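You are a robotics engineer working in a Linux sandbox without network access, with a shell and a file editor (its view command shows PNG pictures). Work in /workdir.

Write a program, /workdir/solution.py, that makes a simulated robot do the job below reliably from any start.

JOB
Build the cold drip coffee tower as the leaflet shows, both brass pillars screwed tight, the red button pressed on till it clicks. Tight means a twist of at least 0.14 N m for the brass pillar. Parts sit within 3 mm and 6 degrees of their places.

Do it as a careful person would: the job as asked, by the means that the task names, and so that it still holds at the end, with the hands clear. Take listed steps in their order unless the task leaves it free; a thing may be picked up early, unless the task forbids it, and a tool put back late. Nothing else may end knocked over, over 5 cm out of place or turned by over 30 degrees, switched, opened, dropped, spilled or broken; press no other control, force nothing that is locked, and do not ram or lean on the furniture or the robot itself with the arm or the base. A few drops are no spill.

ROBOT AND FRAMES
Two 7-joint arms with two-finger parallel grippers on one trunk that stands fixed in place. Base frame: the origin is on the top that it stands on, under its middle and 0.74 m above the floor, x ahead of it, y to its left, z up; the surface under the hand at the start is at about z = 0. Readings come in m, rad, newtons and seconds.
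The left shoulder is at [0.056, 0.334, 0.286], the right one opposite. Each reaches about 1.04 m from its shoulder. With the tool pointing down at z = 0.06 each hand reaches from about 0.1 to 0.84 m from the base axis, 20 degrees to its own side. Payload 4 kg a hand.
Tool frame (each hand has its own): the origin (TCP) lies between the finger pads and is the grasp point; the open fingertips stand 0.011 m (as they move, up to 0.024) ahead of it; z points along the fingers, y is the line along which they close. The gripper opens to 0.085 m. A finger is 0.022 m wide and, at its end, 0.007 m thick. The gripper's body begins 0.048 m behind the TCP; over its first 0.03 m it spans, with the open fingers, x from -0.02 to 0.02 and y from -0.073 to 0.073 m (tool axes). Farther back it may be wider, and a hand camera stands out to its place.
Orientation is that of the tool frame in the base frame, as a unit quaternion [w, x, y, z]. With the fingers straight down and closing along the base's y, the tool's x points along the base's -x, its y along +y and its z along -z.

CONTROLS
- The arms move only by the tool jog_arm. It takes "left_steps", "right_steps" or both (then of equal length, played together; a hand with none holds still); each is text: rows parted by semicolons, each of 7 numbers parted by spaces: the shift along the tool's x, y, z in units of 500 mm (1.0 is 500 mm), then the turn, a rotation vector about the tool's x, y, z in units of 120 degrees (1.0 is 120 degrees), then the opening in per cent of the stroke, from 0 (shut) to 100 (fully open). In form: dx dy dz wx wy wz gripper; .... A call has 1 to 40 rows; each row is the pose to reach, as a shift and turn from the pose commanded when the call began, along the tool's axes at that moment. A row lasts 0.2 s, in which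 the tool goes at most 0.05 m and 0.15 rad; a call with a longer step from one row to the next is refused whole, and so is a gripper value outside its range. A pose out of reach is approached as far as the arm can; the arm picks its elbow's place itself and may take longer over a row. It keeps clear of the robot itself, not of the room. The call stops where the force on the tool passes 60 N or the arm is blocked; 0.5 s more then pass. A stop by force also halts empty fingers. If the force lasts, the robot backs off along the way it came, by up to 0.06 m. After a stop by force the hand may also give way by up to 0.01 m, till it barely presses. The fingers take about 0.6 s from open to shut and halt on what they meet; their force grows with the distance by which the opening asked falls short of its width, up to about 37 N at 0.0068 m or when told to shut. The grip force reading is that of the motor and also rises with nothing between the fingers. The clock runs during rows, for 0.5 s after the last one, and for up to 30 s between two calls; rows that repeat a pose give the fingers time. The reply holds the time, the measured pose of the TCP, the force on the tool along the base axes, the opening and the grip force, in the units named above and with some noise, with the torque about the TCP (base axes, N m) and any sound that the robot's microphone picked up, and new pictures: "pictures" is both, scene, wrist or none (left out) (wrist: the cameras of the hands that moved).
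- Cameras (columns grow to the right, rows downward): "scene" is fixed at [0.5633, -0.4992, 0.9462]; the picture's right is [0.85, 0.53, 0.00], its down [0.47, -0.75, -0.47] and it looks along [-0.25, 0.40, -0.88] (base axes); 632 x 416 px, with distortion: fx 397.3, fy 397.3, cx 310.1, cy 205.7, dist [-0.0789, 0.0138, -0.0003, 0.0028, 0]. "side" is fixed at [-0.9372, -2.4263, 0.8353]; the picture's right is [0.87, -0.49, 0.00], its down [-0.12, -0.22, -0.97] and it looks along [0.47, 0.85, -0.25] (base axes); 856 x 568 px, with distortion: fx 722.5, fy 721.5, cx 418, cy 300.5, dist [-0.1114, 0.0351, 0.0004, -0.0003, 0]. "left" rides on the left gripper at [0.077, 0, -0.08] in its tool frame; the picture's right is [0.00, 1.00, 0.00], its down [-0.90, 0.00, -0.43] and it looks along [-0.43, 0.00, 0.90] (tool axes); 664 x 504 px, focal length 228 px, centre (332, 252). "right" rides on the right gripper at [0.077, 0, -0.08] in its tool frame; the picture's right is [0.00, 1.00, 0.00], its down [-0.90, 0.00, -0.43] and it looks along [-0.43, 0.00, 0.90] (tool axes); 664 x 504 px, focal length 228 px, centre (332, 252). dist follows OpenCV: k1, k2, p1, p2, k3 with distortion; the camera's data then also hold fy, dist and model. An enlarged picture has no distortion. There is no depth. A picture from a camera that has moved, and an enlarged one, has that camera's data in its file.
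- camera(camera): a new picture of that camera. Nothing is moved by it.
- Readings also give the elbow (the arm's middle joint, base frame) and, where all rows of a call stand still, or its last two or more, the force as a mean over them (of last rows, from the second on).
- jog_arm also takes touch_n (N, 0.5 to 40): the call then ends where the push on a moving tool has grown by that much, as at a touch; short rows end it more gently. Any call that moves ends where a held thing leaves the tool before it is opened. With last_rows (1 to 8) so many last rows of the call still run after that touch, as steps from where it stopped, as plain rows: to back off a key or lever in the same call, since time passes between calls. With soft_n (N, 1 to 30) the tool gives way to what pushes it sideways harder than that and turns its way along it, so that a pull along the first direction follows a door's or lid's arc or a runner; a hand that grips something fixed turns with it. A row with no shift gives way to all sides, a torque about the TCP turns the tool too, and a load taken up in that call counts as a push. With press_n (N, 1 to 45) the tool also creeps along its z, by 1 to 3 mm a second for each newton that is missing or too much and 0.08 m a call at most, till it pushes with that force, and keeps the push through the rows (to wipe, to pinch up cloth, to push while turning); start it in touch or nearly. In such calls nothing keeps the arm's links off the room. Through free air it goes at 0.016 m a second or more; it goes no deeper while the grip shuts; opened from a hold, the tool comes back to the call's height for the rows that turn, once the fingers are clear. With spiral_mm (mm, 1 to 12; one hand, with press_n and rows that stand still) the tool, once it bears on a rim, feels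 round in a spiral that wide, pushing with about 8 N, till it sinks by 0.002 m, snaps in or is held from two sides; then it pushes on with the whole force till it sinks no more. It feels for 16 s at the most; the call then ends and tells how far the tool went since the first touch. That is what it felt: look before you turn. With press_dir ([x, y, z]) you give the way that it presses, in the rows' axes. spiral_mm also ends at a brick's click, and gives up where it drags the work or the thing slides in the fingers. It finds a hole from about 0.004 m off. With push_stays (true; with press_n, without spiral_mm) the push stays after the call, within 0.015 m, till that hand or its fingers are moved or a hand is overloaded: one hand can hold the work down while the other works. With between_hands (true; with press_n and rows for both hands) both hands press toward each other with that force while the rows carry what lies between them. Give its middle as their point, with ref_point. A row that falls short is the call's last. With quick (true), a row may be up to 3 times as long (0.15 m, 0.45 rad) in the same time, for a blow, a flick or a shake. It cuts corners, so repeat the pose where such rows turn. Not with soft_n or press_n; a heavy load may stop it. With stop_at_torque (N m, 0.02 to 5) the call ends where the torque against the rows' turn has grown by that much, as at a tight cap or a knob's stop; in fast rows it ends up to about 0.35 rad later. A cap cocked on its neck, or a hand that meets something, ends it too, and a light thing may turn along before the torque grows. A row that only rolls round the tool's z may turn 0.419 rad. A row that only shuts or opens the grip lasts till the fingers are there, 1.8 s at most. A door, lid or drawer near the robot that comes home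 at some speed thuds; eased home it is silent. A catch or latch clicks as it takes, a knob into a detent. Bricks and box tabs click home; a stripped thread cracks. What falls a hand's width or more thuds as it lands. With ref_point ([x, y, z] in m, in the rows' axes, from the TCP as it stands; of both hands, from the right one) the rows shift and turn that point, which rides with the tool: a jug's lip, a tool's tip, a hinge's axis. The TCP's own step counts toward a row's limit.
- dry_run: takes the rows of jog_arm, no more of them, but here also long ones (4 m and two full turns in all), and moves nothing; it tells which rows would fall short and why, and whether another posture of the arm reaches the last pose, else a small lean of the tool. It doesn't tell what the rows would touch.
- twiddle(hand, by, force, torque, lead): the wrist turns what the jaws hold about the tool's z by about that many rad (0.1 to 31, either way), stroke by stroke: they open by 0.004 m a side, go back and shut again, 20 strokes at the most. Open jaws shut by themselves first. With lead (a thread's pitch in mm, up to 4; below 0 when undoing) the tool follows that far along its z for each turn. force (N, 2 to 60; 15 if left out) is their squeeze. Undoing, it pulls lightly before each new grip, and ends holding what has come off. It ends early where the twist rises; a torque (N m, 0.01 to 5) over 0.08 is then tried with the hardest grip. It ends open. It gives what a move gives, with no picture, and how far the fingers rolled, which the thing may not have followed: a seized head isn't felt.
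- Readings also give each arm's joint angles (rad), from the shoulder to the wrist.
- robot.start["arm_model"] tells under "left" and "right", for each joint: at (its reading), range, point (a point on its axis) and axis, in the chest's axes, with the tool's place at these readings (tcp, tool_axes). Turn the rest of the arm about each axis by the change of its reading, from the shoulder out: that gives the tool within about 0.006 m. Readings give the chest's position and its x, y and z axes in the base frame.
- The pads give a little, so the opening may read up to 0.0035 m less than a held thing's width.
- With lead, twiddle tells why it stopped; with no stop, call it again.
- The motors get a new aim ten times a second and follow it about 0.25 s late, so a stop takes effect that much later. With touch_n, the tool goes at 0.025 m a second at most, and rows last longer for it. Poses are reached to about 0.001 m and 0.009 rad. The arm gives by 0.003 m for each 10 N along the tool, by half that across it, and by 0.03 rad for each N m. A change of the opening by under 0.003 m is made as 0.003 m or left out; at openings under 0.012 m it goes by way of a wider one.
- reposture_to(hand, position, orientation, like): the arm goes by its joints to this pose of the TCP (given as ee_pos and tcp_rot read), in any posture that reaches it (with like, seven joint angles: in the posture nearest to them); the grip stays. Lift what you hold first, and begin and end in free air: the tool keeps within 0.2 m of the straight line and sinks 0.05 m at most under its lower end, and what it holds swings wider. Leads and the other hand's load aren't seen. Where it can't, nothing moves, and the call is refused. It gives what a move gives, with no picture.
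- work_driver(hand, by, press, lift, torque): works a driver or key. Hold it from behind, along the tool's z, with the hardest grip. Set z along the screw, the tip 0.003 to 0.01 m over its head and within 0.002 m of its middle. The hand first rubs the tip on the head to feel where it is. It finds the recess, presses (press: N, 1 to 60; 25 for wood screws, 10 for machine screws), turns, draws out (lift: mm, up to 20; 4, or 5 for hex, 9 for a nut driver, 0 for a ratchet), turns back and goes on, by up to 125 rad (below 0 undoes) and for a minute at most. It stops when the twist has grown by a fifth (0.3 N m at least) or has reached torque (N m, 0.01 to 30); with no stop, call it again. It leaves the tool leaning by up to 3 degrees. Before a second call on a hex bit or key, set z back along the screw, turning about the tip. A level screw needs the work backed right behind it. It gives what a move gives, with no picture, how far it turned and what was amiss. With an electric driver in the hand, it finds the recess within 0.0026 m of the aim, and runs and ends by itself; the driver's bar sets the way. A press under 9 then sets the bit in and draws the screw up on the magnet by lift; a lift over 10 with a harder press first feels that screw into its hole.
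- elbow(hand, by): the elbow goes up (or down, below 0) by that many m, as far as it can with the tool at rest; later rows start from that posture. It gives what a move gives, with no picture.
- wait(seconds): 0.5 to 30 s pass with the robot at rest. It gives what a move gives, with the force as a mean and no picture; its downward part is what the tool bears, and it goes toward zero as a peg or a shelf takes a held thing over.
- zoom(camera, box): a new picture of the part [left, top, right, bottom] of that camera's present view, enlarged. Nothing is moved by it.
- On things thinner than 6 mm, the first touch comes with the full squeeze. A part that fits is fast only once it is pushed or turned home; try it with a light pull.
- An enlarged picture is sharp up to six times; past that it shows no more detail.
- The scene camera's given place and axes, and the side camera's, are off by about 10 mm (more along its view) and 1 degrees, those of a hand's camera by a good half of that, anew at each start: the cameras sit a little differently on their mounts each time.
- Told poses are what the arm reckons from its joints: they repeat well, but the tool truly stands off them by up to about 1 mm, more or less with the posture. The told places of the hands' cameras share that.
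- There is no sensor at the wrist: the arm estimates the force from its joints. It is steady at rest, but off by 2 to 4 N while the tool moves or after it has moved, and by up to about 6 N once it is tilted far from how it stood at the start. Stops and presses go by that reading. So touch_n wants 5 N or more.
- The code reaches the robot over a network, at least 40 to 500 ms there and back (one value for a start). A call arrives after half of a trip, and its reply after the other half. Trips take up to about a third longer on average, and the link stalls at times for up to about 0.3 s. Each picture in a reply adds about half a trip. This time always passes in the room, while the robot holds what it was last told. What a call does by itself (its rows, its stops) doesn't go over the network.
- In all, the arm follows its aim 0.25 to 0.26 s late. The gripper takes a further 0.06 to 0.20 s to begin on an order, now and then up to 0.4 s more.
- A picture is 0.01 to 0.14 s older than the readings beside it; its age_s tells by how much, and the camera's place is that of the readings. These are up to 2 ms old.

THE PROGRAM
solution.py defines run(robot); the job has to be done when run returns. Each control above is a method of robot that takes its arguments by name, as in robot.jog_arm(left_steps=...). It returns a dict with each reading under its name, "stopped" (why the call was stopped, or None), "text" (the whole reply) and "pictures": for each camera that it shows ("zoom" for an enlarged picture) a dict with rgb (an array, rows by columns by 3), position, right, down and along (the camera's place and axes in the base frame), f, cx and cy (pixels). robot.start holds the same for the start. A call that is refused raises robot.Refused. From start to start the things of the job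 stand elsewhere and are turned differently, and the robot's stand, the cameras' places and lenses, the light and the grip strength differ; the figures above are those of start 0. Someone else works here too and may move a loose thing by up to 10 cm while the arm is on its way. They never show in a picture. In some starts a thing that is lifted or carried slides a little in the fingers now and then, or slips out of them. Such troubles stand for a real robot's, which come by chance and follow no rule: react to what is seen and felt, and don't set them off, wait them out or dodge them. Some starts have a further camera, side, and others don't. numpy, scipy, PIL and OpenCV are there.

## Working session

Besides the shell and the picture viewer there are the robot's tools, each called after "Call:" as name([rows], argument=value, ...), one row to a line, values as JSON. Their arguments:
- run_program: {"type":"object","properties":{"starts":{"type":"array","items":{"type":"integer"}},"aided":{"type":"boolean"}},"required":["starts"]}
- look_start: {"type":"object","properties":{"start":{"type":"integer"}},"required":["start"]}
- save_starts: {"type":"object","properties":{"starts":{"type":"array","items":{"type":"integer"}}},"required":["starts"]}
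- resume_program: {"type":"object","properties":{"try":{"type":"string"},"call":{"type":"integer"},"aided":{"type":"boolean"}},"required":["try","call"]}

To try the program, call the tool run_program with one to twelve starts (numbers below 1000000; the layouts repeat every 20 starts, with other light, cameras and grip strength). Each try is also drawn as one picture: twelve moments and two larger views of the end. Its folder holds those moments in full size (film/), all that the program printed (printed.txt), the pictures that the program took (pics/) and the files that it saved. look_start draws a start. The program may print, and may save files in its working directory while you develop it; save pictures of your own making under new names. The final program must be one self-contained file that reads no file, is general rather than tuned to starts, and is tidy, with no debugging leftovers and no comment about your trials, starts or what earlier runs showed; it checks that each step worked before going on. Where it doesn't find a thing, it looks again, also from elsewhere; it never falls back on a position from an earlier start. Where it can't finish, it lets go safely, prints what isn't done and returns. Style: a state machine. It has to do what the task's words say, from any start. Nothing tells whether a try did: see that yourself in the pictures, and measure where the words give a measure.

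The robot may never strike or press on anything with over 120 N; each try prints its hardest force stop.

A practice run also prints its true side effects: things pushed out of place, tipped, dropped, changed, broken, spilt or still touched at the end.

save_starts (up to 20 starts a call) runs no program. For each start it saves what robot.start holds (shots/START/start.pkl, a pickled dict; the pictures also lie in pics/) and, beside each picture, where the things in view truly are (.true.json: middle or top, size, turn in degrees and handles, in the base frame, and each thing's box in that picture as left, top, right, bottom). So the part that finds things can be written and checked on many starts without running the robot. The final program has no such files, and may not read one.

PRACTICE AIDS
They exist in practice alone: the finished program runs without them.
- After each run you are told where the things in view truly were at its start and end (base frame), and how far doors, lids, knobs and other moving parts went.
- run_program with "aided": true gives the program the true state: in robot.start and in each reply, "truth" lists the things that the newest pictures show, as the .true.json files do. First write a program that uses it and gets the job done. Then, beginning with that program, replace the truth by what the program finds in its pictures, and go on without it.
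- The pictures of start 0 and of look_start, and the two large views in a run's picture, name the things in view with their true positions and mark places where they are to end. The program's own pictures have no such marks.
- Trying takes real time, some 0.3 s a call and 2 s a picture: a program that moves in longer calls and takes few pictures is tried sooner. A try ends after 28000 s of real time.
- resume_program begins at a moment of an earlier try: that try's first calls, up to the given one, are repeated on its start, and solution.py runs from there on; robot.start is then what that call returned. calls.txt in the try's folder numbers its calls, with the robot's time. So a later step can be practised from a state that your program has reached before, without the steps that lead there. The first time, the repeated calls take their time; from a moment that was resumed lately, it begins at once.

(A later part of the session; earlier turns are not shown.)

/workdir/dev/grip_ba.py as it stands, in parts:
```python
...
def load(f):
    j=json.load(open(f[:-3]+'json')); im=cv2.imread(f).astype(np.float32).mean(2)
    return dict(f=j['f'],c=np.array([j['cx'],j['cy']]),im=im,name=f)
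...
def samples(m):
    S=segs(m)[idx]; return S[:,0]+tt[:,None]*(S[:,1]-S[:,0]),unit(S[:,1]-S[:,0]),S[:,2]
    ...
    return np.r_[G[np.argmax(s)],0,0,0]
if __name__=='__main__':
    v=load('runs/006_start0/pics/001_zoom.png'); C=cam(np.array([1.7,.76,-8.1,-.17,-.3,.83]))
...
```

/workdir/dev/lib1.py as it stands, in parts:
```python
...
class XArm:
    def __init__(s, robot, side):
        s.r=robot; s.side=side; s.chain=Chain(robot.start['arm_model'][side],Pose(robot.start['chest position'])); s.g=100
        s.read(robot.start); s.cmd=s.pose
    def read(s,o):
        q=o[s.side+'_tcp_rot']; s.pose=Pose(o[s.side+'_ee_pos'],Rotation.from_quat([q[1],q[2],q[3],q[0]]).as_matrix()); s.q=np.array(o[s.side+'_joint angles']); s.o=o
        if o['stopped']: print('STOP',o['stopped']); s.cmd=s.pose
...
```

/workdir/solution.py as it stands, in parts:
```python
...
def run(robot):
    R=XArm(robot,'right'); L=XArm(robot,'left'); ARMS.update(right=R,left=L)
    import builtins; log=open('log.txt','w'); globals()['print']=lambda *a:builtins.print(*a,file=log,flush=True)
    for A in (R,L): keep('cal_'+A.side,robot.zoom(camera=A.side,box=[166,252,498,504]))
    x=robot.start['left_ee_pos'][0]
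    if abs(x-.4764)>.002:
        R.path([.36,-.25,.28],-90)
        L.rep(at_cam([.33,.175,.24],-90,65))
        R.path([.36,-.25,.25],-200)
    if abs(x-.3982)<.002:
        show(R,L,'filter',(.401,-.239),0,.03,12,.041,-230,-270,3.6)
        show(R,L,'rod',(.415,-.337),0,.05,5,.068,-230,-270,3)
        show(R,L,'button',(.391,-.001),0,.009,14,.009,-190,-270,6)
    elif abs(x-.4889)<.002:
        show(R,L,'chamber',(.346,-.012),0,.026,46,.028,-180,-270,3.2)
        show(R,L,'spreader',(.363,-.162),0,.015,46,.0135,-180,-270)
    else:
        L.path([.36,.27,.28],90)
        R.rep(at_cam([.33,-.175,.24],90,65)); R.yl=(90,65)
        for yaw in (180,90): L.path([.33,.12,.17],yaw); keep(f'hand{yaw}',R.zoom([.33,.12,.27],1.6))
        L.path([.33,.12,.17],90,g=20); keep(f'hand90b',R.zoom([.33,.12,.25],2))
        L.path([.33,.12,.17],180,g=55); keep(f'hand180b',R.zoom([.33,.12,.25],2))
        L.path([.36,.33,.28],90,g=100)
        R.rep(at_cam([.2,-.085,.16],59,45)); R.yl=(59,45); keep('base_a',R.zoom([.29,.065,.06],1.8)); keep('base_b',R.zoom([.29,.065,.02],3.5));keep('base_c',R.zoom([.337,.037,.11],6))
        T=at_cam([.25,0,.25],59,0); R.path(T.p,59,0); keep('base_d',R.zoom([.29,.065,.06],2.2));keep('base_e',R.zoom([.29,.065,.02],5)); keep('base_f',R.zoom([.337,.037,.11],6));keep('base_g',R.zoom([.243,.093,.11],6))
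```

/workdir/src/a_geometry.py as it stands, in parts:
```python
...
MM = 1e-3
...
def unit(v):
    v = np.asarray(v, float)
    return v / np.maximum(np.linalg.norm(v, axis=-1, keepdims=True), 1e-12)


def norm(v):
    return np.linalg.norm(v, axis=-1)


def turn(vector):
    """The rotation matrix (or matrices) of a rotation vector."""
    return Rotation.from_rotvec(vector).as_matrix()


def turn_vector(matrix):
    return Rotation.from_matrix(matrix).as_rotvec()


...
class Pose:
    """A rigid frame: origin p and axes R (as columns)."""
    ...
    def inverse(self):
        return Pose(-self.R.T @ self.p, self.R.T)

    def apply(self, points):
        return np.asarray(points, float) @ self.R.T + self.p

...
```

View /workdir/dev/t.png

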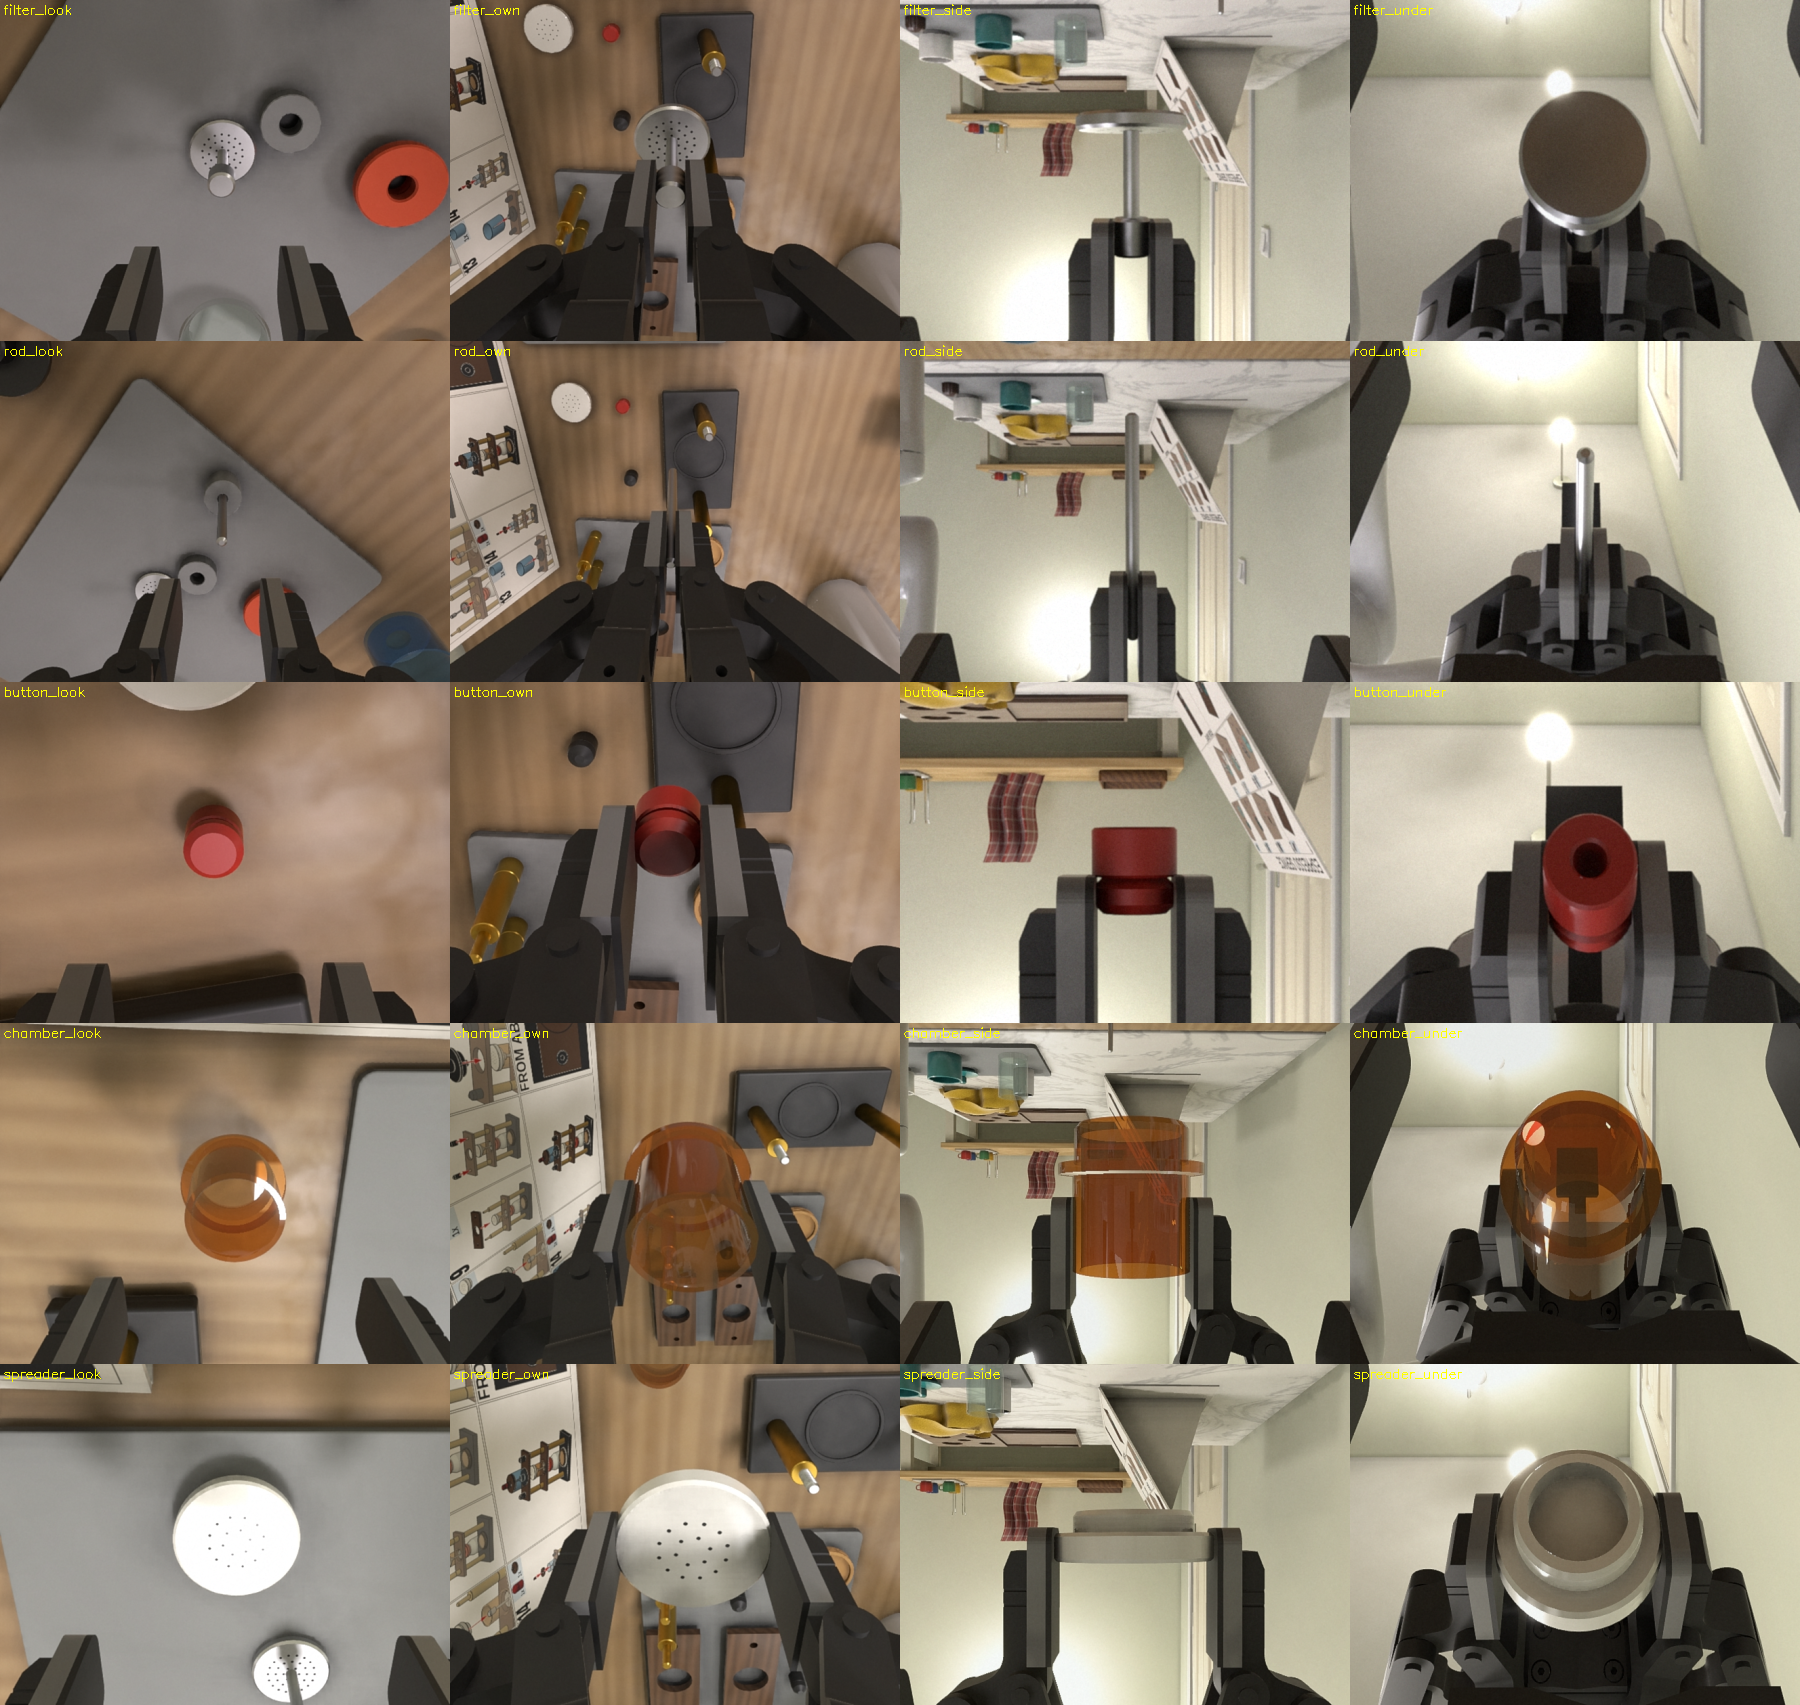

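View /workdir/dev/t2.png

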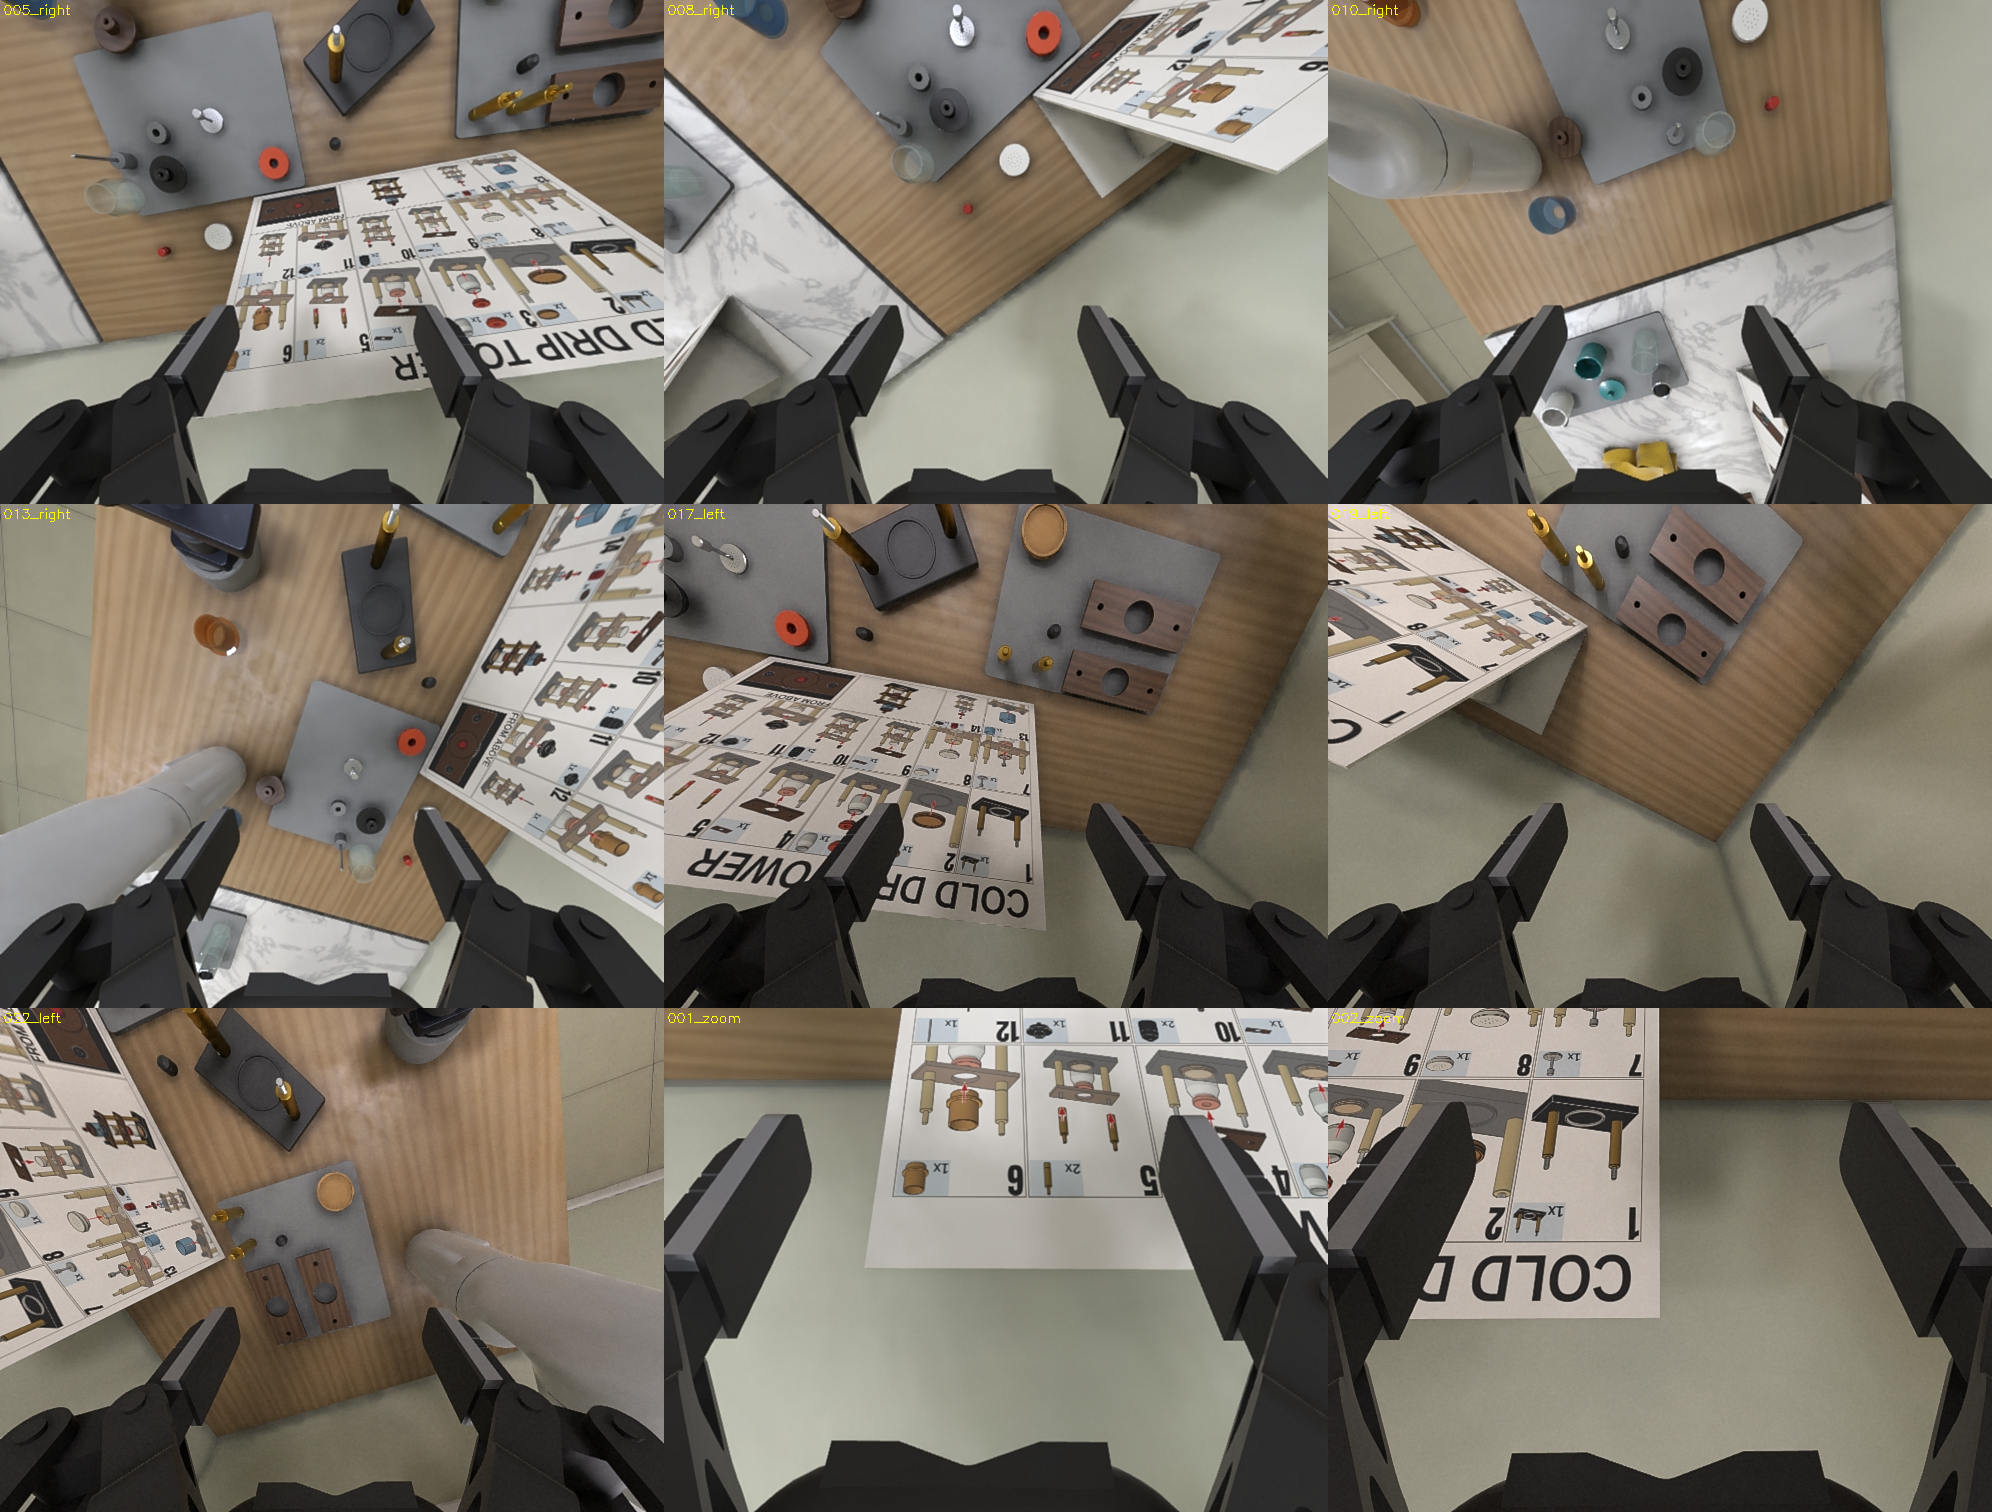

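```bash
cd /workdir
cat > src/d_vision.py <<'EOF'


# -------------------------------------------------------------------- vision

HAND_CAMERA = Pose((0.077, 0, -0.08), Rotation.from_matrix(
    np.array([[0, 1, 0], [-0.9026, 0, -0.4305], [-0.4305, 0, 0.9026]]).T).as_matrix())

# Edges of one half of the open gripper, in mm along the tool's axes: start, end, dark side, samples.
GRIPPER_EDGES = (
    ((-11.03, 42.65, 1.7), (-11.03, 42.65, -24.4), (0, 1, 0), 14),
    ((-11.03, 42.85, -26.38), (-11.03, 44.45, -26.38), (0, 0, 1), 2),
    ((11.03, 43.97, 4.7), (11.03, 43.97, -24.8), (0, -1, 0), 12),
    ((11.03, 49.13, -5.3), (11.03, 49.13, -24.8), (0, 1, 0), 10),
    ((9.89, 43.65, 8.7), (9.89, 44.65, 8.7), (0, 0, -1), 3),
    ((10.25, 8.86, -48.54), (10.25, 14.33, -48.54), (0, 0, -1), 6),
    ((10.25, 6.68, -48.86), (10.25, 1.18, -50.34), (0, 0, -1), 5),
    ((10.25, 15.33, -48.94), (10.25, 15.33, -50.54), (0, -1, 0), 3),
)


def sample(image, uv, interpolation=cv2.INTER_LINEAR):
    """The image's values at the pixel places uv (rows by columns by 2)."""
    return cv2.remap(image, (uv - 0.5).astype(np.float32), None, interpolation, borderMode=cv2.BORDER_REPLICATE)


class View:
    """A picture of a hand's camera, with the camera's true place and the hand that is in its way."""

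    def __init__(self, picture, mount=None, opening=FULL_OPENING):
        axes = np.array([picture["right"], picture["down"], picture["along"]], float).T
        self.told = Pose(picture["position"], Rotation.from_matrix(axes).as_matrix())
        self.tool = self.told * HAND_CAMERA.inverse()
        self.camera = self.told * (mount or Pose())
        self.f = float(picture["f"])
        self.centre = np.array([picture["cx"], picture["cy"]], float)
        self.rgb = np.asarray(picture["rgb"]).astype(np.float32)
        self.size = np.array(self.rgb.shape[1::-1])
        self.free = self._past_the_hand(opening)
        red, green, blue = cv2.split(np.log(self.rgb + 25))
        tones = cv2.merge([(red + green + blue) / 3, 0.9 * (red - green), 0.6 * (green - blue)])
        self.tones = cv2.GaussianBlur(tones, (0, 0), 0.8)
        slope = norm(self.tones[::4, 2::4] - self.tones[::4, :-2:4]) / 2
        self.grain = float(np.percentile(slope, 40)) + 0.001
        self._tensors = {}

    def project(self, points):
        local = self.camera.local(points)
        return self.centre + self.f * local[..., :2] / np.maximum(local[..., 2:], 1e-3)

    def ray(self, uv):
        flat = (np.asarray(uv, float) - self.centre) / self.f
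        return np.concatenate([flat, np.ones(flat.shape[:-1] + (1,))], axis=-1) @ self.camera.R.T

    def pixel_size(self, point):
        return max(self.camera.local(point)[2], 0.03) / self.f

    def shows(self, uv, border=3):
        return np.all((uv > border) & (uv < self.size - border), axis=-1)

    def hides(self, points):
        """Which of the points lie behind the camera's own hand."""
        uv = np.clip(self.project(points), 0, self.size - 1).astype(int)
        return self.camera.local(points)[..., 2] > self.free[uv[..., 1], uv[..., 0]]

    def _past_the_hand(self, opening):
        """For each pixel, how far the camera sees before the hand is in the way."""
        depth = np.full(self.rgb.shape[:2], 9.0, np.float32)
        for corners in gripper_blocks(opening):
            corners = self.tool.apply(corners)
            hull = cv2.convexHull(np.clip(self.project(corners), -5000, 5000).astype(np.int32))
            mask = cv2.fillConvexPoly(np.zeros(depth.shape, np.uint8), hull, 1) > 0
            depth[mask] = np.minimum(depth[mask], self.camera.local(corners)[:, 2].min())
        return depth

    def edge_tensor(self, blur):
        """Per pixel the strength (0 to 1) and doubled direction of the edge there."""
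        blur = round(max(blur, 0.5) * 2) / 2
        if blur not in self._tensors:
            self._tensors[blur] = edge_tensor(cv2.GaussianBlur(self.tones, (0, 0), blur),
                                              (2.5 * self.grain / blur + 0.012) / np.hypot(blur, 1))
        return self._tensors[blur]


def edge_tensor(tones, floor):
    gx = cv2.Sobel(tones, cv2.CV_32F, 1, 0, scale=1 / 8)
    gy = cv2.Sobel(tones, cv2.CV_32F, 0, 1, scale=1 / 8)
    total = np.ones((1, 3), np.float32)
    xx, yy, xy = (cv2.transform(a * b, total) for a, b in ((gx, gx), (gy, gy), (gx, gy)))
    power = xx + yy + 1e-12
    strength = np.sqrt(power)
    gain = strength / (strength + np.float32(floor)) / power
    return cv2.merge([(xx - yy) * gain, 2 * xy * gain])


def image_normals(view, points, tangents):
    uv = view.project(points)
    along = unit(view.project(points + 1e-4 * tangents) - uv)
    return uv, np.stack([-along[:, 1], along[:, 0]], axis=1)


def find_edges(view, uv, normals, reach, brightening=False):
    """For each place, how far along its normal the likeliest edge lies (pixels), and how plain it is."""
    step = 0.5 if reach < 8 else 1.0
    offsets = np.arange(-np.ceil(reach) - 3, np.ceil(reach) + 3.01, step)
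    across = normals[:, None, ::-1] * [-1, 1]
    line = uv[:, None] + offsets[:, None] * normals[:, None]
    profile = sum(sample(view.tones, line + k * across, cv2.INTER_CUBIC) for k in (-1.5, 0, 1.5)) / 3
    span = int(round(1 / step))
    slope = (profile[:, 2 * span:] - profile[:, :-2 * span]) / 2
    slope = np.maximum(slope[:, :, 0], 0) if brightening else norm(slope)
    offsets = offsets[span:-span][1:-1]
    before, here, after = slope[:, :-2], slope[:, 1:-1], slope[:, 2:]
    plain = here ** 2 / (here ** 2 + (2.5 * view.grain) ** 2)
    merit = ((here >= before) & (here > after)) * plain * here ** 0.35 * np.exp(-(offsets / reach) ** 2)
    best = np.argmax(merit, axis=1)[:, None]
    a, b, c, plain, merit = (np.take_along_axis(v, best, 1)[:, 0] for v in (before, here, after, plain, merit))
    found = offsets[best[:, 0]] + step * np.clip(0.5 * (a - c) / np.minimum(a - 2 * b + c, -1e-9), -1, 1)
    return found, plain * (merit > 0) * (np.abs(found) < 1.5 * reach)


def edge_jacobian(view, points, normals, pivot):
    """How the points move along their image normals with a shift, and a turn about the pivot."""
    local = view.camera.local(points)
    inward = -np.sum(normals * local[:, :2], axis=1) / local[:, 2]
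    pull = (np.column_stack([normals, inward]) * view.f / local[:, 2:]) @ view.camera.R.T
    return np.hstack([pull, np.cross(points - pivot, pull)])


def calibrate(views):
    """The camera's offset from its told place, from pictures that show the hand's own open fingers."""
    rows = [(np.array(a) + t * np.subtract(b, a), np.subtract(b, a), dark)
            for a, b, dark, count in GRIPPER_EDGES for t in np.linspace(0, 1, count)]
    half = np.array(rows, float) * MM
    points, tangents, dark = np.concatenate([half, half * [1, -1, 1]]).transpose(1, 0, 2)

    def outline(view, mount):
        view.camera = view.told * mount
        placed = view.tool.apply(points)
        uv, normals = image_normals(view, placed, unit(tangents) @ view.tool.R.T)
        darker = view.project(view.tool.apply(points + 0.1 * dark)) - uv
        return placed, uv, -normals * np.sign(np.sum(darker * normals, axis=1))[:, None]

    steps = np.arange(-18, 18.1, 1.2) * MM
    shifts = np.stack(np.meshgrid(steps, steps, steps), axis=-1).reshape(-1, 3)
    score = 0
    for view in views:
        placed, _, normals = outline(view, Pose())
        light = cv2.GaussianBlur(view.tones[:, :, 0].copy(), (0, 0), 0.011 * view.f)
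        slope = cv2.merge([cv2.Sobel(light, cv2.CV_32F, 1, 0), cv2.Sobel(light, cv2.CV_32F, 0, 1)])
        uv = view.project(placed - (shifts @ view.told.R.T)[:, None])
        score += view.f * np.sum(np.sum(sample(slope, uv) * normals, axis=2) * view.shows(uv, 0), axis=1)
    mount = Pose(shifts[np.argmax(score)])
    for reach in (5, 4, 3, 2, 1.5, 1.2, 1, 1, 1):
        stiffness = np.diag([0, 0, 0] + [(reach / np.radians(1.5)) ** 2] * 3)
        A, b, fitting = stiffness + np.eye(6), stiffness @ np.append(np.zeros(3), -turn_vector(mount.R)), []
        for view in views:
            placed, uv, normals = outline(view, mount)
            pixels = reach * view.f / 228
            found, plain = find_edges(view, uv, normals, pixels, brightening=True)
            weight = plain * view.shows(uv) / (1 + (found / (0.3 * pixels)) ** 2) / 0.3 ** 2
            J = -edge_jacobian(view, placed, normals, view.camera.p) @ np.kron(np.eye(2), view.told.R)
            A, b = A + J.T @ (J * weight[:, None]), b + J.T @ (weight * found)
            fitting.append(np.mean((np.abs(found) < 0.004 * view.f) & (plain > 0.3)))
        change = np.linalg.solve(A, b)
        mount = Pose(mount.p + change[:3], turn(change[3:]) @ mount.R)
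    return mount, float(np.mean(fitting))
EOF
cat > src/c_shapes.py <<'EOF'


# -------------------------------------------------------------------- shapes

FULL_OPENING = 0.0853


def finger_reach(opening):
    """How far the finger tips stand ahead of the TCP."""
    return 0.0105 + np.sqrt(0.0575 ** 2 - (0.037 - (FULL_OPENING - opening) / 2) ** 2) - 0.044


def gripper_blocks(opening):
    """Convex blocks (as corners in the tool frame) that cover the gripper as its camera sees it."""
    y, z = opening / 2 / MM, finger_reach(opening) / MM
    slabs = [(11.6, [(y - 0.3, z), (y + 7.2, z), (y + 7.2, z - 38), (y - 0.3, z - 38)]),
             (8.5, [(y + 6, z - 5), (y + 14.5, z - 7), (y + 14.5, z - 40), (y + 6, z - 40)]),
             (14.5, [(y + 0.5, z - 36), (y + 15, z - 33), (y + 34, z - 48), (y + 0.5, z - 48)]),
             (20.5, [(y + 0.5, z - 47), (y + 36, z - 47), (y + 36, z - 62), (40, -90), (5, -90)])]
    blocks = [[(x, side * b, c) for x in (-half, half) for b, c in corners]
              for half, corners in slabs for side in (1, -1)]
    blocks.append([(x, b, c) for x, c in ((-12, -47), (12, -47), (38, -72), (-38, -72)) for b in (-32, 32)])
    return [np.array(block) * MM for block in blocks]
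EOF
cat > dev/common.py <<'EOF'
import sys,glob,json,pickle,os,time
for _f in sorted(glob.glob('/workdir/src/*.py')): exec(compile(open(_f).read(),_f,'exec'))
np.set_printoptions(precision=3,suppress=True,linewidth=170)
def pic(f):
    j=json.load(open(f[:-3]+'json')); j['rgb']=cv2.imread(f)[:,:,::-1]
    if isinstance(j['right'],dict): j['arms']=dict(right=j['right'],left=j['left']); j['right']=np.cross(j['down'],j['along'])
    return j
def mstr(m): return np.r_[m.p*1000,np.degrees(turn_vector(m.R))]
_M={}
def mount_of(d,side):
    if (d,side) not in _M: _M[d,side]=calibrate([View(pic(f'{d}/pics/000_{side}.png')),View(pic(f'{d}/cal_{side}.png'))])[0]
    return _M[d,side]
def truth(s):
    return list({(t['name'],tuple(t['centre'])):t for f in glob.glob(f'/workdir/shots/{s%20}/pics/*.true.json') for t in json.load(open(f))['things']}.values())
EOF
cat > dev/side.py <<'EOF'
exec(open('dev/common.py').read())
SRC={'carafe':'007_start0','collar':'007_start0','seat':'007_start16','lid':'007_start16','tank':'007_start16','coaster':'007_start3','finial':'007_start3','pillar':'007_start3','deck':'007_start3','filter':'008_start0','rod':'008_start0','button':'008_start0','chamber':'008_start2','spreader':'008_start2'}
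def tool(j,side): a=j['arms'][side]; return Pose(a['p'],a['R'])
def rect(n,y0,y1,z0,z1,k,file=None,d=None,H=None):
    d=d or 'runs/'+SRC[n]; H=H or ('left' if d.endswith('start3') else 'right'); V='left' if H=='right' else 'right'
    j=pic(f'{d}/{file or n+"_side"}.png'); v=View(j,mount_of(d,V)); T=tool(j,H)
    yy,zz=np.meshgrid(np.arange(y0*k,y1*k)/k,np.arange(z0*k,z1*k)/k)
    P=T.apply(np.stack([yy*0,yy,zz] if file not in('hand180','hand180b') else [yy,yy*0,zz],-1)*MM)
    im=sample(v.rgb,v.project(P),cv2.INTER_CUBIC).clip(0,255); im=(255*(im/255)**.65).astype(np.uint8)[:,:,::-1].copy(); o=im.copy()
    st=5 if k>4 else 10
    for y in range(y0,y1):
        if y%st==0: cv2.line(o,((y-y0)*k,0),((y-y0)*k,9999),(255,0,255),1); (y%(2*st)==0) and cv2.putText(im,str(y),((y-y0)*k+2,10),0,.35,(0,0,255))
    for z in range(z0,z1):
        if z%st==0: cv2.line(o,(0,(z-z0)*k),(9999,(z-z0)*k),(255,0,255),1); cv2.putText(im,str(z),(0,(z-z0)*k-2),0,.35,(0,0,255))
    im=cv2.addWeighted(im,.8,o,.2,0); cv2.putText(im,n,(30,25),0,.6,(255,0,0),2); return im
if __name__=='__main__':
    for d in('007_start0','008_start0','007_start16','007_start3','008_start3','008_start2'):
        for s in('right','left'):
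            t=time.time(); m,q=calibrate([View(pic(f'runs/{d}/pics/000_{s}.png')),View(pic(f'runs/{d}/cal_{s}.png'))]); print(d,s,mstr(m),round(q,2),round(time.time()-t,2))
    A=[rect(n,-33,33,z,z+66,9) for n,z in(('carafe',-28),('chamber',-10),('tank',-14),('seat',-2),('filter',5),('lid',-10))]
    cv2.imwrite('dev/t.png',np.vstack([np.hstack(A[:3]),np.hstack(A[3:])]))
    A=[rect(n,-33,33,z,z+22,9) for n,z in(('collar',9),('spreader',9),('coaster',3))]
    B=[rect(n,-12,12,z,z+28,18) for n,z in(('finial',6),('button',10))]+[rect('pillar',-12,12,z,z+28,18) for z in(-28,42)]
    B=np.hstack(B); cv2.imwrite('dev/t2.png',np.vstack([np.hstack(A)[:,:B.shape[1]],B]))
    cv2.imwrite('dev/t3.png',np.hstack([rect('h',-110,110,-230,30,3,f,'runs/008_start3') for f in('hand180','hand90')]+[rect('h',-70,70,-230,30,3,'hand90b','runs/008_start3')]))
EOF
python3 dev/side.py
```

```text
007_start0 right [ 2.567  0.69  -8.984 -0.458 -0.369  0.289] 0.99 0.85
007_start0 left [-1.344 -5.43   2.945 -0.254 -0.162 -0.249] 0.99 0.64
008_start0 right [ 2.567  0.69  -8.984 -0.458 -0.369  0.289] 0.99 0.64
008_start0 left [-1.344 -5.43   2.945 -0.254 -0.162 -0.249] 0.99 0.64
007_start16 right [ 4.004 -1.376  3.311 -0.694 -0.122  0.362] 1.0 0.79
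007_start16 left [ 0.404 -1.626  4.033  0.335  0.101  0.742] 1.0 0.64
007_start3 right [ 1.787  3.15   2.691 -0.023  0.031 -0.455] 1.0 0.64
007_start3 left [-1.218  0.043  1.126  0.18  -0.151  0.114] 1.0 0.79
008_start3 right [ 1.787  3.15   2.691 -0.023  0.031 -0.455] 1.0 0.61
008_start3 left [-1.218  0.043  1.126  0.18  -0.151  0.114] 1.0 0.63
008_start2 right [-5.253 -0.424  1.428  0.145  0.007 -0.15 ] 0.99 0.8
008_start2 left [-4.338 -1.065  0.103 -0.257  0.486 -0.079] 1.0 0.63
```

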